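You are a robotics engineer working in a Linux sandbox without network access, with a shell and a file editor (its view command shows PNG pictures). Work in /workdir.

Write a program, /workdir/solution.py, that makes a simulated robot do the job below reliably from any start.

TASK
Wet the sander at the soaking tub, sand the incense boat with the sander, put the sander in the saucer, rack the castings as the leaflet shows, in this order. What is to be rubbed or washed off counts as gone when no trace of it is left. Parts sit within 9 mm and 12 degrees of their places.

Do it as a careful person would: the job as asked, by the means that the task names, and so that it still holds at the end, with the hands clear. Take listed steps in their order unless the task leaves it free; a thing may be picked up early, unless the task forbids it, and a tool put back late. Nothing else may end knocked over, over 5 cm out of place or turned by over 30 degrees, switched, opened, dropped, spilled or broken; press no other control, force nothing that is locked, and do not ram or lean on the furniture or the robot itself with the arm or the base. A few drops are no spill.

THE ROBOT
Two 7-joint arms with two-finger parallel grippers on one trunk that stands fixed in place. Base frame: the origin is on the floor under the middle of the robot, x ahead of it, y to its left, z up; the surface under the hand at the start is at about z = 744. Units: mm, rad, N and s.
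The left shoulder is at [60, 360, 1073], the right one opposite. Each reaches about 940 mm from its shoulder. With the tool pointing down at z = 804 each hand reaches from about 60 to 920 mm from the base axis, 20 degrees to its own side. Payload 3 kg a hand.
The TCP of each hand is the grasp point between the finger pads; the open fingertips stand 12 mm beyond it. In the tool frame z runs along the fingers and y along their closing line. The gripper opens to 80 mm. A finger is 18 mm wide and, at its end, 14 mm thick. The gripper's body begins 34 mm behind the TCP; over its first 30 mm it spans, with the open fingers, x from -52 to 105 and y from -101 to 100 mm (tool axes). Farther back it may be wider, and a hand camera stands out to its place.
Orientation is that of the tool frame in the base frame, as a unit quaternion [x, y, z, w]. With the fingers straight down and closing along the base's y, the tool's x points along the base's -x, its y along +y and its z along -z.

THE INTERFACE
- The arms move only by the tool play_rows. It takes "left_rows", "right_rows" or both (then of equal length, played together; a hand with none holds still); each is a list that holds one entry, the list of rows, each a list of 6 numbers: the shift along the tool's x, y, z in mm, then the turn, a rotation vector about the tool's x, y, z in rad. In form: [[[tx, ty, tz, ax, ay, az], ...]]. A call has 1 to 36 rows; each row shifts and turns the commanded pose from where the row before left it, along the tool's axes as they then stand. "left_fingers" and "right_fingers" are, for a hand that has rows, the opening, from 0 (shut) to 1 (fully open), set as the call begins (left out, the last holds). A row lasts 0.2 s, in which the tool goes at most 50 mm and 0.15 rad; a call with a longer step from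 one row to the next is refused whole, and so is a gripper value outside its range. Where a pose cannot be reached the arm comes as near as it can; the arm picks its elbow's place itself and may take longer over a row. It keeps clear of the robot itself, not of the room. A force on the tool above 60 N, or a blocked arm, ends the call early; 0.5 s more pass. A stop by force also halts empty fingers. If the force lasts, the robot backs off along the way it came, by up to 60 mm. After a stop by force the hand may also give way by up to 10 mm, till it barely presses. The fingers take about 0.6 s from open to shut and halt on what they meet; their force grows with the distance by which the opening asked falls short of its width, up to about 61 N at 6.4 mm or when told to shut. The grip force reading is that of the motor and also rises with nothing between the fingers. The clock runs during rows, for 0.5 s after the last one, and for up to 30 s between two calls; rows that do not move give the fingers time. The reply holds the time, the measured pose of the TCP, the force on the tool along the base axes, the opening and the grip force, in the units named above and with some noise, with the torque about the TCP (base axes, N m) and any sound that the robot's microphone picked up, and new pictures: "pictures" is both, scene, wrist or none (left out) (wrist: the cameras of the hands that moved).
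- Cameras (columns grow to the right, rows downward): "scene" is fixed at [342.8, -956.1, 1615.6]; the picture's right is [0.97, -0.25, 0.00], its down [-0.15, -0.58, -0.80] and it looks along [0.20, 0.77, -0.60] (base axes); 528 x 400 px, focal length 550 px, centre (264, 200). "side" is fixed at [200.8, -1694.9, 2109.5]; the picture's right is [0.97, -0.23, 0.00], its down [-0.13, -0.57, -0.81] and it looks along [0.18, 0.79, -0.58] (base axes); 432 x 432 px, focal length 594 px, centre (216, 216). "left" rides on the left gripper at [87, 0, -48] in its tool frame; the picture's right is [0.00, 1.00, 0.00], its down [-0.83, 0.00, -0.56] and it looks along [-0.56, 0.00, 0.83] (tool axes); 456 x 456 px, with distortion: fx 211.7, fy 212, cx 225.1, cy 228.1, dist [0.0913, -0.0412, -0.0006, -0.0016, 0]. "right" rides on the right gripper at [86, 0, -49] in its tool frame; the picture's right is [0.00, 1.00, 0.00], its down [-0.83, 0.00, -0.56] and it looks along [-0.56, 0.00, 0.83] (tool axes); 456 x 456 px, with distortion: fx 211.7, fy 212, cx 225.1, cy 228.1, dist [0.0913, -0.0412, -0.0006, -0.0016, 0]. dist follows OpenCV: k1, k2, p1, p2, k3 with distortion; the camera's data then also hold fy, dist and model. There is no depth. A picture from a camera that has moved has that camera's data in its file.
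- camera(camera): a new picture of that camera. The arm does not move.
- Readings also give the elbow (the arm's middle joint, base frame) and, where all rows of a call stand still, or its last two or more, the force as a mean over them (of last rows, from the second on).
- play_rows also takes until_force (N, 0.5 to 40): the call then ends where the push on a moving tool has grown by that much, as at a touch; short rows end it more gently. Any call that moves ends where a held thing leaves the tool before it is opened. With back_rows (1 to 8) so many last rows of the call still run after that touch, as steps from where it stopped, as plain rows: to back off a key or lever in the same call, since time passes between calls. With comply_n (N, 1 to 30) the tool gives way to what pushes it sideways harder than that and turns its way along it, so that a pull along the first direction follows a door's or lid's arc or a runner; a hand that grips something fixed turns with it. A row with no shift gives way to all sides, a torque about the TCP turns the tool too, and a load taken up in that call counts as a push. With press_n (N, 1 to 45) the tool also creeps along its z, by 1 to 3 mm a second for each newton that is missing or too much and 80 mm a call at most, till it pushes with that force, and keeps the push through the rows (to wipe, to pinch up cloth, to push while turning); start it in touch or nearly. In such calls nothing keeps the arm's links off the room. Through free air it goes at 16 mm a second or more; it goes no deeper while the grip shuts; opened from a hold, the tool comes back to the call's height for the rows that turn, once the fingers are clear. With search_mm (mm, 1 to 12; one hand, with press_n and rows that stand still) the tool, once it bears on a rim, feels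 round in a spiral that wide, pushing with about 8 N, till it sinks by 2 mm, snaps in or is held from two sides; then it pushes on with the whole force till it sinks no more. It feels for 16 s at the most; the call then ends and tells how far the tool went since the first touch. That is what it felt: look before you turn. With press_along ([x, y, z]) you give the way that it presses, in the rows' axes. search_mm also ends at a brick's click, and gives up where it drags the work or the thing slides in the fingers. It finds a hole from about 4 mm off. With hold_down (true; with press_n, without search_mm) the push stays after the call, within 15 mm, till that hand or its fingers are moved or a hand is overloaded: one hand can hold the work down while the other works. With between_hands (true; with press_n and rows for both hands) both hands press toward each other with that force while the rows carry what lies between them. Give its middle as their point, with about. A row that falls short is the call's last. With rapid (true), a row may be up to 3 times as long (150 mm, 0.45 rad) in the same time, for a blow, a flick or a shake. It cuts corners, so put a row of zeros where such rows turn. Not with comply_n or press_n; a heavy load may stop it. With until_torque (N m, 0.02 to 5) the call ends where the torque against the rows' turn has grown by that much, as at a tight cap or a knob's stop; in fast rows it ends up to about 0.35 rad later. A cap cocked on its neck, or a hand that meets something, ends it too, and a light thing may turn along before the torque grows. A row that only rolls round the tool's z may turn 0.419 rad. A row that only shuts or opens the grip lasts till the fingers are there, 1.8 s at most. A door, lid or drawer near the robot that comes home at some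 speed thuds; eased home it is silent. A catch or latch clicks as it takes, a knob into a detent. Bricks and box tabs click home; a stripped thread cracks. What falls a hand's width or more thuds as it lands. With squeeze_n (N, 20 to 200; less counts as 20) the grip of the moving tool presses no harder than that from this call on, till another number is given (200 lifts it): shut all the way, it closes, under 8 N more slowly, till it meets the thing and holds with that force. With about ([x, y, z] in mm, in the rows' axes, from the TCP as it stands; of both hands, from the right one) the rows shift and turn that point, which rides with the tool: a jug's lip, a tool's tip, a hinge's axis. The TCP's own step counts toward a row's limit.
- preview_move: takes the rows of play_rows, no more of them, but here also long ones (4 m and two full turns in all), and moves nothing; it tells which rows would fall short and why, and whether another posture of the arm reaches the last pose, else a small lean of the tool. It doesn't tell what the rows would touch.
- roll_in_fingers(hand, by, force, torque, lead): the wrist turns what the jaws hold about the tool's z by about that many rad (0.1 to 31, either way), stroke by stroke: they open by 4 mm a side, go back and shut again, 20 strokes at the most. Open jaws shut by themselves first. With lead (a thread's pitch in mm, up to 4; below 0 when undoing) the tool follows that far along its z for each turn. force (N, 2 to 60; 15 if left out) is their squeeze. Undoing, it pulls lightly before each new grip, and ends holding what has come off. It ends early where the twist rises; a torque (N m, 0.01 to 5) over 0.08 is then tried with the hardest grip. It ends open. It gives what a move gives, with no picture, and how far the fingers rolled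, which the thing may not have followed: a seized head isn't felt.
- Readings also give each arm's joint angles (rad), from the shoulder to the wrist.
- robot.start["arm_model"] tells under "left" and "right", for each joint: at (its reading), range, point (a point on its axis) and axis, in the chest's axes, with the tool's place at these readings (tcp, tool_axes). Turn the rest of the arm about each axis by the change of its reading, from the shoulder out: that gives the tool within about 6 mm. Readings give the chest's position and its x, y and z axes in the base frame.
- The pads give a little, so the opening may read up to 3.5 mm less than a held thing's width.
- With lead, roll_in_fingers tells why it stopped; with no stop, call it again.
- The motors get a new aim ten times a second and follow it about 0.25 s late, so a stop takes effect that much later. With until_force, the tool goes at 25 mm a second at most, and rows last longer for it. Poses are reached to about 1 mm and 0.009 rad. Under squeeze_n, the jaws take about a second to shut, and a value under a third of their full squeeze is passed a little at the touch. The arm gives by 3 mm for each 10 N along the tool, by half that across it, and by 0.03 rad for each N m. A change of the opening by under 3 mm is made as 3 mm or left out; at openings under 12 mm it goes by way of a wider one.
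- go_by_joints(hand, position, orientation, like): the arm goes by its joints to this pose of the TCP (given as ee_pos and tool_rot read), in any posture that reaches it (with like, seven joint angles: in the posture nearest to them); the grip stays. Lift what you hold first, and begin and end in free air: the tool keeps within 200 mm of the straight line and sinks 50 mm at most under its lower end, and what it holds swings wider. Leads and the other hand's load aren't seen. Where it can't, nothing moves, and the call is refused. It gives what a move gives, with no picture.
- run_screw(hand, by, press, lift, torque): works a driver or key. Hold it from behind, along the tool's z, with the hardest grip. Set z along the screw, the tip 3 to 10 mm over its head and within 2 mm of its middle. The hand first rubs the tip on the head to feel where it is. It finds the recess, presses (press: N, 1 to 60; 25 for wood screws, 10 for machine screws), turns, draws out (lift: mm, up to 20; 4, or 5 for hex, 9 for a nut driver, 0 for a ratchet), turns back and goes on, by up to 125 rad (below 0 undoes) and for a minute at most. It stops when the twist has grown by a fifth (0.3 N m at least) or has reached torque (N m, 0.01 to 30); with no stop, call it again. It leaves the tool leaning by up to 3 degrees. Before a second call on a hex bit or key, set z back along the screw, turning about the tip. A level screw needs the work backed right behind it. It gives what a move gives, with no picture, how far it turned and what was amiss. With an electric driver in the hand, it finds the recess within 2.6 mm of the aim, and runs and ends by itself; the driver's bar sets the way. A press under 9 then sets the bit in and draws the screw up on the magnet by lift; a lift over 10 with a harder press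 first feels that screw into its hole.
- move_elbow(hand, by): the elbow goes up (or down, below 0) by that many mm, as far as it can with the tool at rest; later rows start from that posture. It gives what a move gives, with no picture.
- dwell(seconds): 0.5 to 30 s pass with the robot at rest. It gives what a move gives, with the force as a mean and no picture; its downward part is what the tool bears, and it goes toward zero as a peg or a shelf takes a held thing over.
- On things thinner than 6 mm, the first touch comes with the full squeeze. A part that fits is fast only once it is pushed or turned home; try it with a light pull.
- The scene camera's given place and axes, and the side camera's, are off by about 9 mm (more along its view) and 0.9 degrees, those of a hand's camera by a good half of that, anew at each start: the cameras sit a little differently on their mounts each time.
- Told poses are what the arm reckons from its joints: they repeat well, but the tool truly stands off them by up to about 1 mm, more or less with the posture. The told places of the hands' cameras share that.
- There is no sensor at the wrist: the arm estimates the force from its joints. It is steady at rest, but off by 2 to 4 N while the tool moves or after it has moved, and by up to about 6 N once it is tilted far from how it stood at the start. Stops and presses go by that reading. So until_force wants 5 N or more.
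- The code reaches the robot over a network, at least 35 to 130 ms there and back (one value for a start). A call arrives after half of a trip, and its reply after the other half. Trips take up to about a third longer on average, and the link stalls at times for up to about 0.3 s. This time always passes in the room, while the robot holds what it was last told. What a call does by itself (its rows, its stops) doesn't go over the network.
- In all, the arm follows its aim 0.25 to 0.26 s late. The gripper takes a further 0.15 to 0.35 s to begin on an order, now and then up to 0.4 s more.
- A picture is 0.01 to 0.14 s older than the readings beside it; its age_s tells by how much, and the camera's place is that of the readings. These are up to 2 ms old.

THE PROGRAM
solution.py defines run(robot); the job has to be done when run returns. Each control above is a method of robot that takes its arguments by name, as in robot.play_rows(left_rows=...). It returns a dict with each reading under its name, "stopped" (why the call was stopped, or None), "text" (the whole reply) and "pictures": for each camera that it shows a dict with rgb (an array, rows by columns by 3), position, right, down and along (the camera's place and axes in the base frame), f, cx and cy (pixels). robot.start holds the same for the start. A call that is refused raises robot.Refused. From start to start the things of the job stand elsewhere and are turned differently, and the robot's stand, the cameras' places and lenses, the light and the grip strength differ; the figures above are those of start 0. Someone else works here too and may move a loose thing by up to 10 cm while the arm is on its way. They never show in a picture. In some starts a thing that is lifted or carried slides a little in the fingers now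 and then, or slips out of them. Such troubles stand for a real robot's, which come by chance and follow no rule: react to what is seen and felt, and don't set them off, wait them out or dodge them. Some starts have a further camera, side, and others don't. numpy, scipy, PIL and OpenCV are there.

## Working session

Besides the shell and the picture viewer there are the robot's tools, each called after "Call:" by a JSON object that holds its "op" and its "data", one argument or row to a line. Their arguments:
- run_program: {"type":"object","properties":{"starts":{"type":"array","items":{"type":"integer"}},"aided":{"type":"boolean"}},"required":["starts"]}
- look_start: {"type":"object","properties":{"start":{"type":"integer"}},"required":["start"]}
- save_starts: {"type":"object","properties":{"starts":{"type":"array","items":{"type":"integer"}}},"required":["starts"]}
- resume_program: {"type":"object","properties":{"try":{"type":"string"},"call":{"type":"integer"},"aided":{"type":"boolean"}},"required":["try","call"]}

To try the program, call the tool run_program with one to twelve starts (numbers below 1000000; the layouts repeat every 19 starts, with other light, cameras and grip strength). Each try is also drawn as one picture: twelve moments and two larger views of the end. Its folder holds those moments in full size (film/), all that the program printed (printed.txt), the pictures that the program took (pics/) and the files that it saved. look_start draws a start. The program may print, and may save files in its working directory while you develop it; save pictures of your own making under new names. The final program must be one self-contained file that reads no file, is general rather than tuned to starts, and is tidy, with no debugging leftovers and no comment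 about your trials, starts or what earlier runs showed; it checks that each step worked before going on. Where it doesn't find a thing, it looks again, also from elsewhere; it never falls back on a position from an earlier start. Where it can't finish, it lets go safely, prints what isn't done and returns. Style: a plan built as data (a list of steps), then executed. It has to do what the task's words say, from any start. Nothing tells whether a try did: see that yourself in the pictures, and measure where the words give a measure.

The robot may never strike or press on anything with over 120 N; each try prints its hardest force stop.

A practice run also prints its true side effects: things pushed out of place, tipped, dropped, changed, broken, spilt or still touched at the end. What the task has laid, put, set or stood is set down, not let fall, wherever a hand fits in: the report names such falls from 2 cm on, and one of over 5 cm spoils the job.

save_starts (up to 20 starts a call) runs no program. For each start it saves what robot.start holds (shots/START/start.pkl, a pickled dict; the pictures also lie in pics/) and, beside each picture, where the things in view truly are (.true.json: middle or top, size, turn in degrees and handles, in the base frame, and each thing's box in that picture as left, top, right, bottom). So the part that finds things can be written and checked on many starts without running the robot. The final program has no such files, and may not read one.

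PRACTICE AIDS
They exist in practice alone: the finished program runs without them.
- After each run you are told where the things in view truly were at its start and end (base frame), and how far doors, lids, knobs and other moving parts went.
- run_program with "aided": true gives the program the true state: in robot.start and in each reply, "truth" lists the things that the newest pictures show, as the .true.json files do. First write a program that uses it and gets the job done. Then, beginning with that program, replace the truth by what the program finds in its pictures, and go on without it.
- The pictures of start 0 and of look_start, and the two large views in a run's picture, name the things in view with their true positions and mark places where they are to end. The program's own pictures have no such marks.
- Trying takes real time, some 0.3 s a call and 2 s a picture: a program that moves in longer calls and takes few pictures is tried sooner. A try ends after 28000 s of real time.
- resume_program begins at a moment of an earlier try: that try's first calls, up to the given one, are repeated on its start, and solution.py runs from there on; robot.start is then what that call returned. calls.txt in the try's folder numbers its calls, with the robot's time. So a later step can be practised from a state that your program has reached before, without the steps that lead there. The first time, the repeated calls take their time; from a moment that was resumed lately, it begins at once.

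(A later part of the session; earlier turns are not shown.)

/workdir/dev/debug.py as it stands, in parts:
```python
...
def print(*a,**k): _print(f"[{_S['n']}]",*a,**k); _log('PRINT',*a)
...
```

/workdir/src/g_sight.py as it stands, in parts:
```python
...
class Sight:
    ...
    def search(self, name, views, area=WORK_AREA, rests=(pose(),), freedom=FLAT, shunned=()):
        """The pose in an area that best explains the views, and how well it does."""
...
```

```bash
cd /workdir && cat src/g_sight.py; cat dev/debug.py dev/sub.py dev/lg.sh
```

```text
# ---------------------------------------------------------------- finding things

SURE = 0.5


def drift(name, a, b):
    """How far the outline of a thing moves between two poses, turns that leave it the same aside."""
    symmetry, change = SHAPES[name].symmetry, inverse(a) @ b
    turn = wrap(yaw_of(change), 2 * PI / symmetry) if symmetry else 0.0
    return np.linalg.norm(change[:3, 3]) + math.hypot(turn, tilt_of(change)) * span_of(SHAPES[name]) / 3


def lie_of(name, frame):
    """The resting pose of a thing that has the same side up."""
    return max((each for rest in RESTS[name] for each in variants(rest, WAYS.get(name, 1))),
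               key=lambda each: each[2, :3] @ frame[2, :3])


def about_middle(name, frame, change):
    """A thing's pose after a change that turns it about its own middle."""
    centre = pose(*middle(name, frame))
    return centre @ change @ inverse(centre) @ frame


def near(point, reach):
    return point[:2] - reach, point[:2] + reach


def best_of(results):
    return max(results, key=lambda result: result[-1])


def crusted(view, frame):
    """Whether crust shows on the rim of the boat's half toward +x: it is mottled and yellower than the rest."""
    run = np.linspace(0, 2 * BOAT_REACH + PI * 26, 156)
    along, angle = np.minimum(run, run[::-1]).clip(0, BOAT_REACH), ((run - BOAT_REACH) / 26).clip(0, PI)

    def colours(*radii):
        points = np.array([np.c_[along + r * np.sin(angle), r * np.cos(angle), 0 * run] for r in radii])
        return view.sample(view.project(apply(raised(frame, SHAPES["boat"].height), points))).mean(0)

    rim, inside = colours(25, 25.7, 26.4), colours(14, 16, 18)
    mottle = np.abs(gaussian_filter1d(rim[:, 0], 0.8) - gaussian_filter1d(rim[:, 0], 2.2))
    yellow = rim[:, 2] - (inside[:, 2] + np.median(inside[:, 2])) / 2
    return np.any((np.median(mottle.reshape(6, -1), 1) > 0.005) & (np.median(yellow.reshape(6, -1), 1) > 0.022))


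class Sight:
    """Keeps the places on the bench true to the pictures."""

    def __init__(self, bench):
        self.bench = bench
        self.views = {}

    def hider(self, name, through_water=False):
        """A function that tells which points of a thing are out of sight, behind the others or under water."""
        murk = 0 if through_water or SHAPES[name].height < WATER else WATER + 2
        others = {other: frame for other, frame in self.bench.places.items() if other not in (name, "saucer")}
        tub = others.pop("tub", None)
        screens = [(body, frame) for other, frame in others.items() for body in SHAPES[other].solids]

        def hide(points, eye):
            out = hidden(points, eye, screens)
            if tub is None:
                return out
            local = apply(inverse(tub), points)
            inside = np.hypot(local[:, 0], local[:, 1]) < TUB_RADIUS - 25
            ray = apply(inverse(tub), eye[None]) - local
            at_rim = local + ray * ((SHAPES["tub"].height - local[:, 2:]) / ray[:, 2:]).clip(0)
            sunk = (local[:, 2] < murk) | (np.hypot(at_rim[:, 0], at_rim[:, 1]) > TUB_RADIUS - 10)
            return out | np.where(inside, sunk, hidden(points, eye, [(SHAPES["tub"].solids[0], tub)]))
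        return hide

    def support(self, name, frame):
        return self.bench.under(middle(name, frame))[1] if name in CARRIED else self.bench.level

    def rested(self, name, frame):
        """The pose with the thing lying flat, on its lowest face, on whatever is under it."""
        lie = lie_of(name, frame)
        return pose(*middle(name, frame)[:2], self.support(name, frame), yaw_of(frame @ inverse(lie))) @ lie

    def possible(self, name, frame):
        """Whether a thing could be at a pose without being sunk in the bench or in something else."""
        return name in FIXTURES or (self.bench.room(name, *FLOORS)(middle(name, frame)[None]) > 3
                                    and apply(frame, outline_points(name))[:, 2].min() > self.bench.level - 6)

    def guesses(self, name, views, area, rest, shunned):
        """Rough poses in an area for a thing that lies like `rest`, away from some points."""
        found = []
        for view, level in itertools.product(views, {self.bench.level, self.bench.level + DECK * (name in CARRIED)}):
            for guess in scan(view, SHAPES[name], raised(rest, level), *area, 3):
                frame = raised(guess, self.support(name, guess) - level)
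                if (abs(frame[2, 3] - guess[2, 3]) < 6 and all(drift(name, frame, other) > 6 for other in found)
                        and all(math.dist(middle(name, frame), point) > 28 for point in shunned)
                        and self.possible(name, frame)):
                    found.append(frame)
        return found

    def search(self, name, views, area=WORK_AREA, rests=(pose(),), freedom=FLAT, shunned=()):
        """The pose in an area that best explains the views, and how well it does."""
        shape, hide = SHAPES[name], self.hider(name)
        slack = 3 + span_of(shape) / 40
        found = sorted((fit(views, shape, guess, freedom, (slack, slack / 2), hide)
                        for rest in rests for guess in self.guesses(name, views, area, rest, shunned)),
                       key=lambda result: -result[1])
        if not found:
            return None, 0.0
        finalists = [frame for frame, _ in found[:2]] + [found[0][0] @ pose(yaw=PI)]
        return best_of(fit(views, shape, frame, freedom, hide=hide) for frame in finalists)

    def note(self, name, frame, views):
        """Takes a new pose for a thing; what stood on it is taken to have moved along."""
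        if name in FLOORS and drift(name, frame, self.bench.places.get(name, frame)) > 15:
            shift = frame @ inverse(self.bench.places[name])
            for other in CARRIED:
                if other in self.bench.places and self.bench.under(middle(other, self.bench.places[other]))[0] == name:
                    self.bench.places[other] = shift @ self.bench.places[other]
        self.bench.places[name], self.views[name] = frame, views[-4:]

    def score(self, name, views):
        """How well the views bear out the place noted for a thing."""
        if name not in self.bench.places:
            return 0.0
        return agreement(matches_in(views, SHAPES[name], self.bench.places[name], 1.5, self.hider(name)))

    def merit(self, name, frame, views):
        """How well the outline and the marks of a thing agree with the views."""
        dry, wet = (matches_in(views, SHAPES[name], frame, 1.5, self.hider(name, deep)) for deep in (False, True))
        return agreement(dry) + (marks_seen(dry, SHAPES[name]) + marks_seen(wet, SHAPES[name]) - 0.8) / 4

    def confirm(self, name, views):
        """Looks for a thing in fresh views, first where it should be and then around there, on the same face."""
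        shape, hide, known = SHAPES[name], self.hider(name), self.bench.places[name]
        frame, score = best_of(fit(views, shape, known, slacks=SLACKS[first:], hide=hide) for first in (0, 2))
        if score < SURE + 0.1 or drift(name, frame, known) > 6:
            rival = self.search(name, views, near(middle(name, known), 150), [lie_of(name, known)])
            frame, score = rival if rival[1] > score + 0.05 else (frame, score)
        if score < SURE + 0.1 * (name in POTS and drift(name, frame, known) > 6):
            return False
        if name in POTS:
            flipped = frame @ pose(z=shape.height) @ turned(rx=PI)
            frame = flipped if self.merit(name, flipped, views) > self.merit(name, frame, views) + 0.1 else frame
        if name in FIXTURES and drift(name, frame, known) < 6:
            joint = fit(self.views[name] + views, shape, frame, slacks=SLACKS[2:], hide=hide)[0]
            if fit(views, shape, joint, slacks=(), hide=hide)[1] > 0.7 * score:
                frame, views = joint, self.views[name] + views
        self.note(name, frame, views)
        return True

    def inspect(self, name, rough, views):
        """Tells from close views all round on which face a thing lies, or how it leans or floats."""
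        shape, hide, point = SHAPES[name], self.hider(name), middle(name, rough)

        def best_fit(frames, freedom):
            fitted = (fit(views, shape, frame, freedom, (9, 7) + SLACKS, hide)[0] for frame in frames)
            return best_of((frame, self.merit(name, frame, views)) for frame in fitted)

        starts = [self.rested(name, pose(*point) @ rest) for rest in RESTS[name]]
        starts += [self.search(name, views, near(point, 40), [rest])[0] for rest in RESTS[name]]
        frame, merit = best_fit([about_middle(name, start, pose(yaw=yaw))
                                 for start in starts if start is not None for yaw in around(8)], FLAT)
        tips = [raised(turned(*way * axis * PI / 4), lift) for axis in frame[:3, :3].T for way in (-1, 0, 1)
                for lift in (8, 18, 30) if merit < SURE + 0.2]
        propped, gain = best_fit([frame, rough] + [about_middle(name, frame, tip) for tip in tips], LOOSE)
        if gain > merit + 0.1:
            frame, merit = propped, gain
        if merit < SURE + 0.1 or not self.possible(name, frame):
            return False
        self.note(name, frame, views)
        return True

    def missing(self, view):
        """The things that ought to show well in a view and don't."""
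        names = []
        for name, frame in self.bench.places.items():
            hide = self.hider(name)
            match = match_edges(view, SHAPES[name], frame, 1.5, hide)
            if match and match.share > 0.45 and math.dist(frame[:3, 3], view.told[:3, 3]) < 400:
                if fit([view], SHAPES[name], frame, slacks=SLACKS[2:], hide=hide)[1] < SURE - 0.15:
                    names.append(name)
        return names

    def refine(self, views, slacks):
        """Brings the cameras' mounts, the things' places and the bench's height into agreement."""
        places = self.bench.places
        for slack in slacks:
            self.bench.level += adjust(views, places, {name: self.hider(name) for name in places}, slack)
        places.update({name: self.rested(name, frame) for name, frame in places.items()})

    def take_stock(self, views):
        """Finds whatever shows in the views, the large things first."""
        places = self.bench.places
        if not places:
            frame, score = self.search("tub", views, freedom=np.diag([30, 30, 10, 0, 0, 0]))
            if score < SURE - 0.1:
                return
            self.bench.level, places["tub"] = frame[2, 3], frame
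        elif len(places) > 3:
            self.refine(views, (9, 7, 5, 4))
        for name in FIXTURES + ("sander", "boat"):
            if self.score(name, views) < SURE + 0.15:
                frame, score = self.search(name, views, near(places["tub"][:3, 3], 480) if name == "leaflet" else WORK_AREA)
                if score > max(self.score(name, views), SURE - 0.1):
                    places[name] = self.rested(name, frame)
        self.refine(views, (9, 7, 5, 4, 4, 3, 3, 2))
        for name in [name for name in places if name != "tub" and self.score(name, views) < SURE]:
            del places[name]
        area = near(places["tub"][:3, 3], 120)
        while missing := [name for name in POTS if name not in places]:
            name, frame, score = best_of((name, *self.search(name, views, area)) for name in missing)
            if score < SURE:
                break
            places[name] = frame
        self.refine(views, (4, 3, 2, 1.5))
        self.views = {name: sorted(views, key=lambda view: -math.dist(view.tool[:3, 3], frame[:3, 3]))[-4:]
                      for name, frame in places.items()}

    def in_hand(self, name, held, view):
        """The grasp as the hand's camera shows it; the held thing is then masked in the view."""
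        frame = view.tool @ inverse(held.tool)
        x, y, z = view.tool[:3, :3].T
        swing = np.r_[np.cross(y, frame[:3, 3] - view.tool[:3, 3]), y]
        freedom = np.c_[np.r_[8 * x, 0, 0, 0], np.r_[0.3 * y, 0, 0, 0], np.r_[8 * z, 0, 0, 0], 0.1 * swing]
        guesses = [view.tool @ pose(z=slid) @ turned(ry=swung) @ inverse(held.tool)
                   for slid in (0, 5, 10) for swung in (0, -0.15, 0.15, -0.3, 0.3)]
        results = [fit([view], SHAPES[name], guess, freedom, hide=self.hider(name)) for guess in guesses]
        frame, score = best_of([(results[0][0], results[0][1] + 0.04)] + results)
        view.cover([apply(frame, SHAPES[name].solids[0].points)])
        return held._replace(tool=inverse(frame) @ view.tool) if score > SURE - 0.1 else held




# ======== development only
import pickle, time, traceback
_NAMES={'soaking tub':'tub','incense boat':'boat','peg drainer':'drainer','drainer leaflet':'leaflet'}
_S={'t':0,'truth':[],'n':0,'pic':0}
def _fm(f): return f"({f[0,3]:.1f},{f[1,3]:.1f},{f[2,3]:.1f},{yaw_of(f)/DEG:.0f})"+(f" T{tilt_of(f)/DEG:.0f}" if tilt_of(f)>.02 else '')
_LOG=[]
def _log(*a): _LOG.append(' '.join(map(str,(f"[{_S['n']} t{_S['t']:.0f}]",)+a)))
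_print=print
def print(*a,**k): _print(f"[{_S['n']}]",*a,**k); _log('PRINT',*a)
def _err(name,f):
    c=[t for t in _S['truth'] if 'centre' in t and _NAMES.get(t['name'],t['name'])==name.replace('second ','')]
    if not c or f is None: return ''
    mid=apply(f,np.array([[0,0,SHAPES[name].height/2]]))[0]
    t=min(c,key=lambda t:math.dist(t['centre'],mid)); sy=SHAPES[name].symmetry
    return f"err {np.round(mid-t['centre'],1).tolist()} {wrap(yaw_of(f)-t['yaw']*DEG,2*PI/sy)/DEG if sy else 0:.1f} tilt {t['tilt']}"
class _Rec:
    def __init__(s,r): s.r=r; s.start=r.start; s.Refused=r.Refused; s.log=[]
    def __getattr__(s,k):
        def f(**kw):
            out=getattr(s.r,k)(**kw); _S['n']+=1; s.log.append((k,kw,{a:b for a,b in out.items() if a!='pictures'}))
            _S['t']=out.get('t',_S['t'])
            if k=='camera': _S['truth']=out.get('truth',[])
            if out.get('stopped') and 'until_force' not in kw: _log('STOP',out['stopped'][:200])
            elif out.get('stopped') and 'force on the tool changed' not in out['stopped']: _log('STOP',out['stopped'][:200])
            if 'sound' in out.get('text',''): _log('SOUND',[l for l in out['text'].split('\n') if 'sound' in l])
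            return out
        return f
def _wrap(cls,name,after=None,before=None):
    old=getattr(cls,name)
    def new(self,*a,**k):
        if before: before(self,*a,**k)
        out=old(self,*a,**k)
        if after: after(self,out,*a,**k)
        return out
    setattr(cls,name,new)
def _conf(s,out,name,views):
    f=s.bench.places.get(name)
    _log('  confirm',name,out,f is not None and _fm(f),f is not None and round(fit(views,SHAPES[name],f,slacks=(),hide=s.hider(name))[1],2),_err(name,f))
    _S.setdefault('seen',[]).append((_S['n'],name,views[-1],dict(s.bench.places)))
_wrap(Sight,'confirm',_conf)
_wrap(Sight,'inspect',lambda s,out,n,r,v:_log('  inspect',n,out,out and _fm(s.bench.places[n]),out and round(s.merit(n,s.bench.places[n],v),2),out and _err(n,s.bench.places[n])))
_wrap(Handler,'make_way',None,lambda s,n,g:(_log('make way',n),pickle.dump((s.bench.places,s.bench.level,s.bench.border,{h:(l.name,tuple(l.grasp)) for h,l in s.loads.items()}),open('way.pkl','wb'))))
_wrap(Sight,'search',lambda s,out,name,*a,**k:_S.get('stock') and _log('    search',name,out[0] is not None and _fm(out[0]),round(out[1],2)))
def _stock(s,out,views):
    _log('stock level',round(s.bench.level,1),*[f"{n[:5]}{_fm(f)}{fit(views,SHAPES[n],f,slacks=(),hide=s.hider(n))[1]:.2f}" for n,f in s.bench.places.items()]); _S['stock']=len(views)>10
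    _log('mounts',*[np.round(_S['arms'].mounts[h],1) for h in ('right','left')])
_wrap(Sight,'take_stock',_stock)
_wrap(Arms,'__init__',lambda s,*a:_S.update(arms=s))
def _inh(s,out,name,held,view):
    d=inverse(held.tool)@out.tool
    _log('  in hand',name,'kept' if out is held else '',np.round(d[:3,3],1).tolist(),round(math.asin(d[0,2])/DEG,1),_err(name,view.tool@inverse(out.tool)))
    _S.setdefault('seen',[]).append((_S['n'],name,view,{name:view.tool@inverse(out.tool)}))
_wrap(Sight,'in_hand',_inh)
_wrap(Handler,'take',lambda s,out,h,n,g:_log('  took',out,s.arms.opening(h)),lambda s,h,n,g:_log('take',h,n,f"w{g.width} z{g.tool[2,3]-SHAPES[n].height:.0f} l{math.acos(np.clip(-(s.bench.places[n]@g.tool)[2,2],-1,1))/DEG:.0f}"))
_wrap(Handler,'set_down',None,lambda s,h,t:_log('set down',h,_fm(t)))
_wrap(Handler,'lower',lambda s,out,h,f:_log('  lowered',round(out,1),s.arms.readings[h+'_force']))
def _st(s,out):
    out=s.station
    if _S.get('st') is not out: _log('station',out.hand,_fm(out.frame),[round(math.asin(g.tool[2,0])/DEG) for g in out[2:]]); _S['st']=out
_wrap(Job,'choose_station',_st)
_wrap(Job,'sand_half',lambda s,out,end:_log('sanded',round(end)),lambda s,end:_log('sand half',round(end)))
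_wrap(Job,'smooth',lambda s,out,h,end:_log('smooth',out))
_run=run
def run(robot):
    rec=_Rec(robot)
    try: _run(rec)
    except Exception: traceback.print_exc(file=__import__('sys').stdout)
    _log('end cpu',round(time.process_time())); open('log.txt','w').write('\n'.join(_LOG)+'\n')
    pickle.dump(({a:b for a,b in robot.start.items() if a!='pictures'},rec.log),open('log.pkl','wb'))
def sub(f,*pairs):
    f='/workdir/'+f; s=open(f).read()
    for a,b in pairs:
        assert a in s,(f,a)
        s=s.replace(a,b)
    open(f,'w').write(s)
def between(f,a,b,new):
    f='/workdir/'+f; s=open(f).read(); i=s.index(a); j=s.index(b,i+1) if b else len(s)
    open(f,'w').write(s[:i]+new+s[j:])
#!/bin/bash
# lg.sh RUN a b : log lines between calls
awk -v a=$2 -v b=$3 '{n=substr($1,2)+0; if(n>=a&&n<=b) print substr($0,1,170)}' /workdir/runs/${1/_/_start}/log.txt
```

```bash
cd /workdir && cat src/c_vision.py
```

```text
# ---------------------------------------------------------------- pictures

class View:
    """One picture of a hand camera.  `mount` is the camera's error (mm, mrad), shared by its views."""

    def __init__(self, picture, mount, tool, opening):
        self.rgb, self.mount, self.tool, self.opening = picture["rgb"], mount, tool, opening
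        self.told = np.eye(4)
        self.told[:3] = np.array([picture[k] for k in ("right", "down", "along", "position")], float).T
        self.focal = np.array([picture["f"], picture.get("fy", picture["f"])])
        self.centre = np.array([picture["cx"], picture["cy"]])
        self.dist = np.array(picture.get("dist", np.zeros(5)), float)
        r, g, b = np.log(cv2.GaussianBlur(self.rgb.astype(np.float32), (0, 0), 0.7) + 20).transpose(2, 0, 1)
        self.colour = np.dstack([0.3 * r + 0.55 * g + 0.15 * b, r - g, (r + g) / 2 - b])
        self.open = np.zeros(self.rgb.shape[:2], np.uint8)
        self.remasked()

    def remasked(self):
        """Masks the hand itself, as the camera on its present mount sees it."""
        self.open[4:-4, 4:-4] = 1
        palm = block((-19, 19), (-55, 55), (-34, -45))
        self.cover([apply(self.tool, part) for part in finger_parts(self.opening) + [palm]])
        return self

    def camera(self):
        return self.told @ pose(*self.mount[:3]) @ turned(*self.mount[3:] / 1000)

    def to_pixels(self, local):
        xy = np.clip(local[..., :2] / np.maximum(local[..., 2:], 1.0), -1.35, 1.35)
        x, y = xy[..., 0], xy[..., 1]
        k1, k2, p1, p2, k3 = self.dist
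        r2 = np.minimum(x * x + y * y, 2.6)
        gain = 1 + r2 * (k1 + r2 * (k2 + r2 * k3))
        bent = np.stack([x * gain + 2 * p1 * x * y + p2 * (r2 + 2 * x * x),
                         y * gain + 2 * p2 * x * y + p1 * (r2 + 2 * y * y)], -1)
        return bent * self.focal + self.centre

    def project(self, points):
        return self.to_pixels(apply(inverse(self.camera()), points))

    def directions(self, pixels):
        """Unit rays through some pixels, in the camera's frame."""
        matrix = np.array([[self.focal[0], 0, self.centre[0]], [0, self.focal[1], self.centre[1]], [0, 0, 1]])
        flat = cv2.undistortPoints(pixels[:, None].astype(float), matrix, self.dist)[:, 0]
        return unit(np.c_[flat, np.ones(len(flat))])

    def cover(self, parts):
        """Ignores the pixels behind these convex parts."""
        for points in parts:
            outline = cv2.convexHull(self.project(points).round().astype(np.int32))
            cv2.fillConvexPoly(self.open, outline, 0)
            cv2.polylines(self.open, [outline], True, 0, 7)

    def shows(self, pixels):
        columns, rows = np.moveaxis(pixels.round().astype(int), -1, 0)
        return self.open[rows.clip(0, self.open.shape[0] - 1), columns.clip(0, self.open.shape[1] - 1)] > 0

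    def sample(self, pixels):
        return cv2.remap(self.colour, pixels.astype(np.float32), None, cv2.INTER_LINEAR,
                         borderMode=cv2.BORDER_REPLICATE)


def mount_from_features(views):
    """The mount error that best explains the features which one camera's views have in common."""
    sift = cv2.SIFT_create(contrastThreshold=0.015)
    found = []
    for view in views:
        keys, codes = sift.detectAndCompute(cv2.cvtColor(view.rgb, cv2.COLOR_RGB2GRAY), view.open)
        if len(keys) > 1:
            found.append((view, view.directions(np.array([k.pt for k in keys]) - 0.25), codes))
    pairs = [(a.told, b.told, rays_a[m.queryIdx], rays_b[m.trainIdx])
             for (a, rays_a, codes_a), (b, rays_b, codes_b) in itertools.combinations(found, 2)
             for m, second in cv2.BFMatcher().knnMatch(codes_a, codes_b, k=2)
             if m.distance < 0.75 * second.distance and rays_a[m.queryIdx] @ rays_b[m.trainIdx] < 0.9995]
    if len(pairs) < 30:
        raise Setback("too few features to calibrate a hand camera")
    told_a, told_b, rays_a, rays_b = map(np.array, zip(*pairs))

    def misses(mount):
        error = pose(*mount[:3]) @ turned(*mount[3:] / 1000)
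        a, b = told_a @ error, told_b @ error
        r, s = np.einsum("nij,nj->ni", a[:, :3, :3], rays_a), np.einsum("nij,nj->ni", b[:, :3, :3], rays_b)
        m, n = np.cross(b[:, :3, 3] - a[:, :3, 3], r), np.cross(b[:, :3, 3] - a[:, :3, 3], s)
        pixels = views[0].focal[0] * (m * s).sum(1) / np.sqrt((m * m).sum(1) + (n * n).sum(1) + 1e-9)
        return np.r_[pixels, mount / 40]

    def settled(start):
        rough = least_squares(misses, start, loss="cauchy", f_scale=1.5)
        return least_squares(misses, rough.x, loss="cauchy", f_scale=0.5)

    return min(map(settled, np.vstack([8 * np.eye(6), -8 * np.eye(6)])), key=lambda result: result.cost).x


# ---------------------------------------------------------------- outlines in pictures

Edges = namedtuple("Edges", "points along cues")
Match = namedtuple("Match", "view points cues normals pixels offsets strengths share")


def edges_of(shape, frame, eye, spacing):
    """Points on the outlines that show from `eye`; seen from there, the inside is on their left."""
    outlines = []
    for body in shape.solids:
        points = apply(frame, body.points)
        ahead = unit(points.mean(0) - eye)
        right = unit(np.cross(ahead, [0.6, 0.8, 0.01]))
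        flat = (points - eye) @ np.c_[right, np.cross(right, ahead)] / np.maximum((points - eye) @ ahead, 1)[:, None]
        order = cv2.convexHull((flat / np.abs(flat).max()).astype(np.float32), returnPoints=False)[:, 0]
        outlines.append((points[order], body.cue))
    for ring in shape.loops:
        points = apply(frame, ring.points)
        if frame[:3, :3] @ ring.normal @ unit(eye - points.mean(0)) > 0.15:
            outlines.append((points, ring.cue))
    parts = []
    for points, cue in outlines:
        sides = np.roll(points, -1, 0) - points
        ends = np.r_[0, np.cumsum(np.linalg.norm(sides, axis=1))]
        count = max(8, int(ends[-1] / spacing))
        at = np.interp((np.arange(count) + 0.5) * ends[-1] / count, ends, np.arange(len(ends)))
        side = at.astype(int)
        parts.append((points[side] + (at - side)[:, None] * sides[side], unit(sides[side]), np.tile(cue, (count, 1))))
    return Edges(*map(np.vstack, zip(*parts)))


def span_of(shape):
    return float(np.linalg.norm(np.ptp(shape.solids[0].points, axis=0)))


def hidden(points, eye, screens):
    """Which points lie behind one of the (solid, pose) screens."""
    out = np.zeros(len(points), bool)
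    for body, frame in screens:
        local = apply(inverse(frame), np.vstack([points, eye])) @ body.planes[:, :3].T + body.planes[:, 3] + 0.8
        start, change = local[:-1], local[-1] - local[:-1]
        cross = -start / np.where(np.abs(change) < 1e-6, 1e-6, change)
        enter = np.where(change < 0, cross, 0).max(1).clip(0, None)
        out |= enter < np.where(change >= 0, cross, 1).min(1).clip(None, 1)
    return out


def contrast(slopes, cues):
    """How strongly colour slopes (last axis) speak for edges with these cues."""
    signed = (slopes * cues).sum(-1)
    plain = np.sqrt(slopes[..., 0] ** 2 + 0.3 * (slopes[..., 1] ** 2 + slopes[..., 2] ** 2))
    grey = (cues[..., 1] == 0) & (cues[..., 2] == 0)
    return np.maximum(signed, plain * np.where(grey, np.where(cues[..., 0] == 0, 1.0, 0.2), 0.0))


def match_edges(view, shape, frame, slack, hide=None):
    """Looks up to `slack` mm to both sides of the outline for the edges in the picture."""
    eye = view.camera()[:3, 3]
    edges = edges_of(shape, frame, eye, np.clip(span_of(shape) / 35, 3, 12))
    pixels = view.project(edges.points)
    seen = view.shows(pixels)
    if len(shape.solids) > 1:
        seen &= ~hidden(edges.points, eye, [(body, frame) for body in shape.solids[1:]])
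    if hide is not None:
        seen &= ~hide(edges.points, eye)
    if seen.sum() < 6:
        return None
    points, along, cues, pixels = edges.points[seen], edges.along[seen], edges.cues[seen], pixels[seen]
    tangents = unit(view.project(points + along) - pixels)
    normals = np.c_[tangents[:, 1], -tangents[:, 0]]
    window = np.maximum(slack * view.focal[0] / np.linalg.norm(points - eye, axis=1), 1.5)[:, None]
    steps = np.arange(-math.ceil(window.max()) - 2, math.ceil(window.max()) + 2.1, 0.5)
    lines = pixels[:, None] + steps[:, None] * normals[:, None]
    before, on, after = (view.sample(lines + side * tangents[:, None]) for side in (-1.5, 0, 1.5))
    profile = (before + on + after) / 3
    strength = contrast(profile[:, 2:] - profile[:, :-2], cues[:, None])
    sideways = (after - before)[:, 1:-1] / 3
    straight = strength > 1.5 * np.maximum(contrast(sideways, cues[:, None]), contrast(-sideways, cues[:, None]))
    left, mid, right = strength[:, :-2], strength[:, 1:-1], strength[:, 2:]
    offsets = steps[2:-2] + 0.25 * (right - left) / np.maximum(2 * mid - left - right, 1e-6)
    sure = mid ** 2 / (mid ** 2 + 0.02 ** 2) * ((mid >= left) & (mid > right) & straight[:, 1:-1])
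    merit = sure * mid ** 0.3 * np.exp(-(steps[2:-2] / window) ** 2) * (np.abs(steps[2:-2]) <= window + 0.5)
    rows, best = np.arange(len(points)), merit.argmax(1)
    strengths = sure[rows, best] * (merit[rows, best] > 0)
    offsets = np.where(strengths > 0, offsets[rows, best], 0)
    return Match(view, points, cues, normals, pixels, offsets, strengths, seen.mean())


def matches_in(views, shape, frame, slack, hide):
    return list(filter(None, (match_edges(view, shape, frame, slack, hide) for view in views)))


def pull_of(match, slack):
    """For each matched point: pixels across its edge per mm of shift, and a robust weight."""
    slopes = np.stack([((match.view.project(match.points + 0.1 * axis) - match.pixels) * match.normals).sum(1) / 0.1
                       for axis in np.eye(3)], 1)
    scale = np.maximum(0.4 * slack * np.linalg.norm(slopes, axis=1), 0.7)
    return slopes, match.strengths / (1 + (match.offsets / scale) ** 2) / (1 + 0.25 * (slopes ** 2).sum(1))


def hits(match):
    """For each point of an outline, from 0 to 1: whether it lies on an edge in the picture."""
    per_mm = match.view.focal[0] / np.linalg.norm(match.points - match.view.told[:3, 3], axis=1)
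    return match.strengths * np.exp(-(match.offsets / np.maximum(1.5, 1.5 * per_mm)) ** 4)


def agreement(matches):
    """Share of the outline's points that lie on an edge in the pictures."""
    if not matches or max(match.share for match in matches) < 0.2:
        return 0.0
    return float(np.concatenate([*map(hits, matches), np.zeros(4)]).mean())


def marks_seen(matches, shape):
    """The same for a pot's mouth or the sander's print alone; middling where these face away."""
    marks = [hits(match)[match.cues @ shape.solids[0].cue < 0] for match in matches]
    return float(np.concatenate([*marks, np.full(10, 0.4)]).mean())


SLACKS = (6, 4, 3, 2, 1.5)
FLAT = np.diag([30, 30, 0, 0, 0, 0.5])
LOOSE = np.diag([30, 30, 30, 0.5, 0.5, 0.5])


def fit(views, shape, frame, freedom=FLAT, slacks=SLACKS, hide=None):
    """Draws a pose onto the edges in the views.  The columns of `freedom` are the ways it may move."""
    gone = np.zeros(freedom.shape[1])
    for slack in slacks:
        normal, pull = np.eye(len(gone)), -gone
        for match in matches_in(views, shape, frame, slack, hide):
            slopes, weights = pull_of(match, slack)
            rows = np.c_[slopes, np.cross(match.points - frame[:3, 3], slopes)] @ freedom
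            normal, pull = normal + rows.T * weights @ rows, pull + rows.T @ (weights * match.offsets)
        step = np.linalg.solve(normal, pull)
        gone, frame = gone + step, nudged(frame, freedom @ step)
    return frame, agreement(matches_in(views, shape, frame, 1.5, hide))


def scan(view, shape, rest, low, high, count):
    """The likeliest poses of a thing that rests like `rest`, at any turn, between two corners."""
    span = span_of(shape)
    cell = 2.0 if span < 200 else 3.0 if span < 400 else 5.0
    pad = int(span / 2 / cell) + 20
    columns, rows = (int(n) for n in (np.subtract(high, low) / (2 * cell)) + 1)
    xs, ys = np.meshgrid(low[0] + cell * np.arange(-pad, 2 * columns + pad),
                         low[1] + cell * np.arange(-pad, 2 * rows + pad))
    planes, maps = {}, {}

    def evidence(level, cue, sector):
        if level not in planes:
            pixels = view.project(np.dstack([xs, ys, np.full(xs.shape, rest[2, 3] + level * 2 * cell)]))
            flat = cv2.GaussianBlur(view.sample(pixels), (0, 0), 0.6)
            planes[level] = (cv2.Sobel(flat, -1, 1, 0) / 8, cv2.Sobel(flat, -1, 0, 1) / 8, view.shows(pixels))
        if (level, cue) not in maps:
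            weights = np.float32(cue if any(cue) else LIGHT)
            dx, dy = planes[level][0] @ weights, planes[level][1] @ weights
            size = np.sqrt(dx * dx + dy * dy + 0.015 ** 2)
            maps[level, cue] = (dx / size, dy / size)
        if (level, cue, sector) not in maps:
            dx, dy = maps[level, cue]
            facing = dx * math.cos(sector * PI / 12) + dy * math.sin(sector * PI / 12)
            facing = np.square(np.square(np.maximum(facing, 0) if any(cue) else facing))
            maps[level, cue, sector] = np.where(planes[level][2], cv2.dilate((facing * 100).astype(np.uint8), None), 35)
        return maps[level, cue, sector]

    upright = rest[2, 2] > 0.99
    period = 2 * PI / max(shape.symmetry, 1) if upright else 2 * PI
    yaws = [0.0] if upright and not shape.symmetry else np.arange(0, period, 5 * cell / span)
    edges = edges_of(shape, rest, rest[:3, 3] + 1500 * UP, span / 14)
    levels = np.round((edges.points[:, 2] - rest[2, 3]) / (2 * cell)).astype(int)
    best, best_yaw = np.zeros((rows, columns), np.uint16), np.zeros((rows, columns))
    for yaw in yaws:
        cells = np.round(apply(pose(yaw=yaw), edges.points)[:, :2] / cell).astype(int) + pad
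        sectors = np.round((np.arctan2(edges.along[:, 1], edges.along[:, 0]) + yaw + PI / 2) * 12 / PI).astype(int)
        total = np.zeros((rows, columns), np.uint16)
        for (i, j), level, cue, sector in zip(cells, levels, edges.cues.tolist(), sectors % 24):
            total += evidence(level, tuple(cue), sector)[j:j + 2 * rows:2, i:i + 2 * columns:2]
        best_yaw[total > best] = yaw
        best = np.maximum(best, total)
    found = []
    for _ in range(count):
        j, i = np.unravel_index(best.argmax(), best.shape)
        found.append(pose(low[0] + 2 * cell * i, low[1] + 2 * cell * j, 0, best_yaw[j, i]) @ rest)
        cv2.circle(best, (int(i), int(j)), 3, 0, -1)
    return found


def adjust(views, places, hiders, slack):
    """One joint step for the camera mounts, the things' places and the height that they share."""
    mounts = list({id(view.mount): view.mount for view in views}.values())
    size = 6 * len(mounts) + 3 * len(places) + 1
    normal, pull = np.eye(size) * 0.2, np.zeros(size)
    for view, (k, (name, frame)) in itertools.product(views, enumerate(places.items())):
        match = match_edges(view, SHAPES[name], frame, slack, hiders[name])
        if match is None or match.strengths.mean() < 0.4:
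            continue
        slopes, weights = pull_of(match, slack)
        camera = view.camera()
        m, t = 6 * [mount is view.mount for mount in mounts].index(True), 6 * len(mounts) + 3 * k
        rows = np.zeros((len(slopes), size))
        rows[:, m:m + 3] = -slopes @ view.told[:3, :3]
        rows[:, m + 3:m + 6] = -np.cross(match.points - camera[:3, 3], slopes) @ camera[:3, :3] / 1000
        rows[:, t:t + 2], rows[:, -1] = slopes[:, :2], slopes[:, 2]
        rows[:, t + 2] = np.cross(match.points - frame[:3, 3], slopes)[:, 2] / 100
        normal, pull = normal + rows.T * weights @ rows, pull + rows.T @ (weights * match.offsets)
    step = np.linalg.solve(normal, pull)
    for m, mount in enumerate(mounts):
        mount += step[6 * m:6 * m + 6]
    for name, (dx, dy, turn) in zip(list(places), step[6 * len(mounts):-1].reshape(-1, 3)):
        places[name] = nudged(places[name], np.array([dx, dy, step[-1], 0, 0, turn / 100]))
    return step[-1]
```

```bash
cd /workdir && python3 - <<'E'
import re,glob,numpy as np
rows=[]
for f in sorted(glob.glob('runs/034_start*/log.txt')+glob.glob('runs/026_start*/log.txt')):
    for l in open(f):
        m=re.search(r'in hand (.*?) (kept)? \[(.*?)\] (\S+)',l)
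        if m:
            d=np.array(eval('['+m.group(3)+']')); a=float(m.group(4))
            rows.append((f,l.split()[0],m.group(1),m.group(2),d,a))
print(len(rows), sum(r[3]=='kept' for r in rows))
for r in rows:
    if np.linalg.norm(r[4])>3 or abs(r[5])>3: print(r[0][5:17],r[1],r[2],r[4],r[5])
E
cat dev/mc.py | head -150
```

```text
315 0
026_start21/ [366 boat [ 2.5 -0.9 -4.8] -0.3
026_start23/ [286 six-sided pot [-0.1  0.  -3.6] 1.3
026_start24/ [47 boat [-0.1 -0.3 -6.6] -0.9
026_start24/ [363 six-sided pot [ 0.5 -0.5 -3.4] 1.8
026_start27/ [175 sander [-1.5  0.1  0.8] 5.3
026_start29/ [339 cube pot [-3.1  0.6  1.5] 5.0
026_start29/ [355 cube pot [-2.3 -0.4  2.3] 2.7
034_start30/ [43 boat [ 0.1 -0.  -6.1] 0.4
034_start30/ [266 cube pot [ 1.6  0.4 -2.3] 4.0
034_start32/ [224 boat [-0.4  0.4 -6.1] 1.9
034_start32/ [276 cube pot [-0.3  0.4 -6.2] 2.0
034_start32/ [308 six-sided pot [-0.3 -0.4 -5. ] 2.2
034_start33/ [44 boat [-0.   0.3 -3.8] 0.5
034_start33/ [120 boat [-2.9 -0.5  0.8] -7.9
034_start33/ [246 boat [ 0.2  0.9 -6. ] -1.6
034_start33/ [286 second taper pot [-2.9 -0.4  1. ] 0.9
034_start33/ [304 cube pot [ 0.8 -0.2 -4.6] -0.5
034_start35/ [59 boat [-0.4  0.1 -6.5] -1.3
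034_start35/ [131 boat [ 1.8 -0.1 -4.7] 1.7
034_start36/ [103 boat [-0.1 -0.1 -5. ] 0.9
034_start36/ [187 sander [ 9.7  0.1 -8.5] -18.5
034_start36/ [199 sander [ 1.3  0.  -1.6] -6.0
034_start36/ [448 sander [12.8  0.1 -9.8] -27.0
034_start36/ [560 cube pot [-4.6  0.2  4.5] 7.2
034_start37/ [151 boat [ 6.5 -0.  -5.5] -12.3
034_start38/ [246 boat [ 0.4  0.1 -1.5] -3.8
034_start38/ [320 cube pot [ 2.   0.2 -2.4] 3.9
034_start39/ [205 sander [ 0.9 -0.  -0.8] -3.9
034_start40/ [117 sander [ 3.4  0.3 -1.7] 4.3
034_start40/ [166 sander [ 0.4 -0.5 -3.7] -4.7
034_start40/ [503 cube pot [-0.2 -0.3 -5.6] 2.7
034_start46/ [331 second taper pot [-3.3 -0.1  1. ] 0.6
# logic-only Monte Carlo of the planner
from lib import *
import traceback
L=pickle.load(open('/workdir/dev/layouts.pkl','rb'))
def fm(f,n=None):
    p=middle(n,f) if n else f[:3,3]
    t=tilt_of(f)/DEG
    return f"({p[0]:.0f},{p[1]:.0f},{yaw_of(f)/DEG if t<45 else math.atan2(f[1,2],f[0,2])/DEG:.0f}{'' if t<1 else f' T{t:.0f}'})"
def wl(t): return round(math.acos(np.clip(-t[2,2],-1,1))/DEG)
def layout(s):
    P=dict(L[s][0]); tub=P['tub']
    d=(P['taper pot']+P['second taper pot'])[:2,3]/2-tub[:2,3]; psi=math.atan2(d[1],d[0])
    if 'leaflet' in P: psi=yaw_of(P['leaflet'])+PI/2
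    elif abs(psi)>.5: psi=yaw_of(P['drainer'])+PI/2
    T=pose(*tub[:3,3],psi)
    P.setdefault('leaflet',T@pose(285,-255,0,-PI/2))
    return P,T
class R:
    class Refused(Exception): pass
    start={'t':0}
class FA(Arms):
    def __init__(s): s.robot=R; s.readings={'t':0}; s.t={h:PARKED[h] for h in HANDS}
    def tool(s,h): return s.t[h]
    def play(s,*a,**k): pass
    def feel(s,h,t,**k): s.t[h]=t; return False
    def move(s,h,*w,**k): s.t[h]=w[-1]
class Sim(Job):
    def __init__(s,lay,seed,moves,slips):
        Job.__init__(s,R); s.arms=FA(); P,s.T=layout(lay); B=s.bench; B.places.update(P); B.level=P['tub'][2,3]; B.mark_border()
        s.rng=np.random.default_rng(seed*100+lay); s.out=[]; s.nt=s.ns=0
        s.moves=set(s.rng.integers(0,12,moves)); s.slips=set(s.rng.integers(0,12,slips))
    def survey(s): pass
    def check(s):
        for n in SEATS: s.put(n)
    def travel(s,h,t,alone=True):
        if alone: s.arms.t[OTHER[h]]=PARKED[OTHER[h]]
        if strain(h,t)==np.inf and posture(h,t)[0]>ARM_LENGTH: raise Setback('reach')
        s.arms.t[h]=t
    def park(s,h): s.arms.t[h]=PARKED[h]
    def observe(s,*a): pass
    def recover(s): pass
    def ontable(s,n,f):
        q=apply(inverse(s.T)@f,SHAPES[n].solids[0].points); return q[:,0].min()>-180 and q[:,1].max()<190 and q[:,1].min()>-660
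    def disturb(s,name):
        B=s.bench
        n=name if name in('sander','boat') and s.rng.random()<.6 else s.rng.choice(['drainer','saucer'])
        on=[o for o in CARRIED if o in B.places and B.under(B.places[o][:3,3])[0]==n]
        if on or n not in B.places: return
        for _ in range(30):
            a,d=s.rng.uniform(0,2*PI),s.rng.uniform(50,100); f=pose(d*math.cos(a),d*math.sin(a))@B.places[n]
            pts=apply(f,np.vstack([np.linspace(p,q,8) for p,q in zip(SHAPES[n].solids[0].points,np.roll(SHAPES[n].solids[0].points,1,0))]))
            if s.ontable(n,f) and B.room(n)(pts)>8 and math.dist(f[:2,3],B.places['tub'][:2,3])>160:
                B.places[n]=f; s.out.append(f'MOVED {n}{fm(f)}'); raise Setback('moved')
    def take(s,h,n,g):
        s.nt+=1; B=s.bench; s.travel(h,B.places[n]@g.tool)
        if s.nt-1 in s.moves: s.disturb(n)
        c=B.costs([B.places[n]],[g],n)[0,HANDS.index(h),0]
        if c==np.inf: s.out.append('nofit'); return False
        s.out.append(f'{n[:4]}:{h[0]} w{g.width:.0f} l{wl(B.places[n]@g.tool)} c{c:.0f}')
        s.loads[h]=Load(n,g); del B.places[n]; s.arms.readings['t']+=25; return True
    def set_down(s,h,t):
        s.ns+=1; B=s.bench; n,g=s.loads.pop(h); a=s.arms.t[h]; s.travel(h,t@g.tool); s.arms.readings['t']+=25
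        if s.ns-1 in s.slips:
            for _ in range(200):
                p=a[:3,3]+s.rng.random()*(t[:3,3]-a[:3,3])+s.rng.normal(0,20,3); base,z=B.under(p)
                rest=RESTS[n][s.rng.choice([0,1,1,1,2]) if n in POTS else s.rng.choice([0,0,1,2,3,4]) if n=='sander' else 0]
                f=pose(p[0],p[1],z,s.rng.uniform(0,2*PI))@rest
                pts=apply(f,outline_points(n)); pts=np.vstack([pts,(pts+middle(n,f))/2])
                if s.ontable(n,f) and B.room(n)(pts)>1 and B.room(n)(middle(n,f)[None])>15: break
            else: f=t
            B.places[n]=f; s.out.append(f'SLIP {fm(f,n)}{base or ""}'); raise Setback('slip')
        B.places[n]=t; s.out.append(f'>{fm(t,n)} l{wl(t@g.tool)} c{B.costs([t],[g],n)[0,HANDS.index(h),0]:.0f} |'); return True
    def drag(s,n,h,t,sh): s.bench.places[n]=sh@s.bench.places[n]; s.out.append(f'DRAG {fm(s.bench.places[n],n)}')
    def make_way(s,n,g): s.out.append('WAY'); Job.make_way(s,n,g)
    def sand_half(s,end):
        st=s.station; s.out.append(f'SAND {st.hand[0]}{fm(st.frame)}{wl(st.hold.tool)}/{wl(st.sanding.tool)} |'); del s.rough[end]; s.park(st.hand); s.arms.readings['t']+=100
def once(lay,seed,moves,slips,verbose):
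    t=time.process_time(); j=Sim(lay,seed,moves,slips); ok=True
    for st in PLAN:
        for k in range(8):
            try: getattr(j,st.action.__name__)(*st.arguments); break
            except Setback as e:
                if str(e) not in('moved','slip'): j.out.append(f'FAIL {st.words}: {e}'); ok=False; break
        if not ok: break
    print(lay,seed,'ok' if ok else 'FAILED',f'legs {j.ns} cpu {time.process_time()-t:.0f}',' '.join(j.out) if verbose else '' if ok else ' '.join(j.out[-7:]),flush=True)
    if not ok: pickle.dump((j.bench.places,j.bench.level,j.bench.border,{h:(l.name,tuple(l.grasp)) for h,l in j.loads.items()}),open(f'/tmp/fail_{lay}_{seed}.pkl','wb'))
    return j
if __name__=='__main__':
    seed,moves,slips,v=map(int,sys.argv[1:5])
    for lay in map(int,sys.argv[5:]) if sys.argv[5:] else range(19): once(lay,seed,moves,slips,v)
```

```bash
cd /workdir && python3 - <<'E'
import re,glob
out=[]
for f in sorted(glob.glob('runs/0[23]*_start*/log.txt')):
    if int(f[5:8])<24: continue
    st=None
    res={}
    for l in open(f):
        m=re.search(r'station (\w+) \((.*?),(.*?),.*?,(.*?)\) (\[.*\])',l)
        if m: st=(m.group(1),round(float(m.group(2))),round(float(m.group(3))),int(m.group(4)),m.group(5)); res.setdefault(st,[0,0])
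        if 'smooth' in l and st: res[st][0]+=1
        if st and ('other arm' in l or "each other" in l): res[st][1]+=1
    for s,r in res.items():
        if r!=[0,0]: out.append((s,r,f[5:17]))
for o in sorted(out,key=lambda o:(o[0][0],o[0][3],o[0][2])): print(*o)
E
cat dev/t17.py
```

```text
('left', 579, -85, 45, '[-26, -14]') [0, 1] 034_start36/
('left', 679, -35, 45, '[-26, -14]') [3, 0] 034_start36/
('left', 687, 138, 45, '[-26, -14]') [2, 0] 034_start31/
('left', 637, -141, 75, '[-26, -14]') [0, 2] 026_start27/
('left', 636, -141, 75, '[-26, -14]') [2, 0] 034_start46/
('left', 535, 20, 75, '[-26, -14]') [0, 2] 026_start21/
('left', 719, -61, 90, '[-26, -14]') [2, 0] 026_start22/
('left', 625, 0, 90, '[-26, -14]') [0, 2] 026_start21/
('left', 624, 0, 90, '[-26, -14]') [2, 0] 034_start40/
('left', 695, 10, 105, '[-20, -14]') [2, 0] 026_start21/
('right', 646, 28, -150, '[-26, -14]') [2, 0] 026_start24/
('right', 497, -270, -135, '[-26, -14]') [2, 0] 026_start23/
('right', 585, -70, -135, '[-26, -14]') [2, 0] 026_start29/
('right', 630, 12, -135, '[-26, -14]') [2, 0] 026_start25/
('right', 597, -111, -120, '[-26, -14]') [1, 2] 026_start20/
('right', 557, -111, -120, '[-26, -14]') [0, 2] 026_start20/
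('right', 620, -107, -120, '[-26, -14]') [2, 0] 034_start35/
('right', 580, -4, -120, '[-26, -14]') [2, 0] 034_start38/
('right', 639, -101, -105, '[-26, -14]') [2, 0] 034_start39/
('right', 657, -91, -105, '[-26, -14]') [0, 2] 026_start20/
('right', 676, -43, -90, '[-26, -14]') [2, 0] 034_start33/
('right', 510, -180, -75, '[-26, -14]') [2, 0] 026_start26/
('right', 607, -131, -75, '[-26, -14]') [1, 0] 026_start20/
('right', 614, -110, -75, '[-26, -14]') [2, 0] 034_start34/
('right', 595, -262, -60, '[-26, -14]') [2, 0] 026_start28/
('right', 671, -120, -45, '[-26, -14]') [2, 0] 034_start30/
('right', 606, -310, -30, '[-26, -14]') [2, 0] 034_start37/
('right', 570, -216, -30, '[-26, -14]') [2, 0] 034_start32/
from replay import *
# joint states at each stroke call
for run in sys.argv[1:]:
    start,log=pickle.load(open(rundir(run)+'/log.pkl','rb')); last=-99
    for i,(k,kw,o) in enumerate(log,1):
        if k=='play_rows' and kw.get('press_n')==10:
            bad=bool(o['stopped']) or 'out of reach' in o['text']
            if i-last>14 or bad:
                h='left' if 'left_rows' in kw else 'right'; s=f"{run} {i} {h[0]} {'BAD' if bad else '   '}"
                for g in HANDS:
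                    t=tool_of(o,g); w=t[:3,3]-WRIST_BEHIND*t[:3,2]-SHOULDERS[g]; e=o[g+'_elbow']-SHOULDERS[g]
                    a,b=unit(np.cross(w,e)),unit(np.cross(w,UP)); sw=math.atan2(np.cross(b,a)@unit(w),a@b)
                    s+=f" | {np.round(o[g+'_joint angles'],1).tolist()} sw {sw:.2f}"
                d=np.subtract(o['left_ee_pos'],o['right_ee_pos'])
                print(s,round(math.atan2(d[1],d[0])/DEG))
            last=i
```

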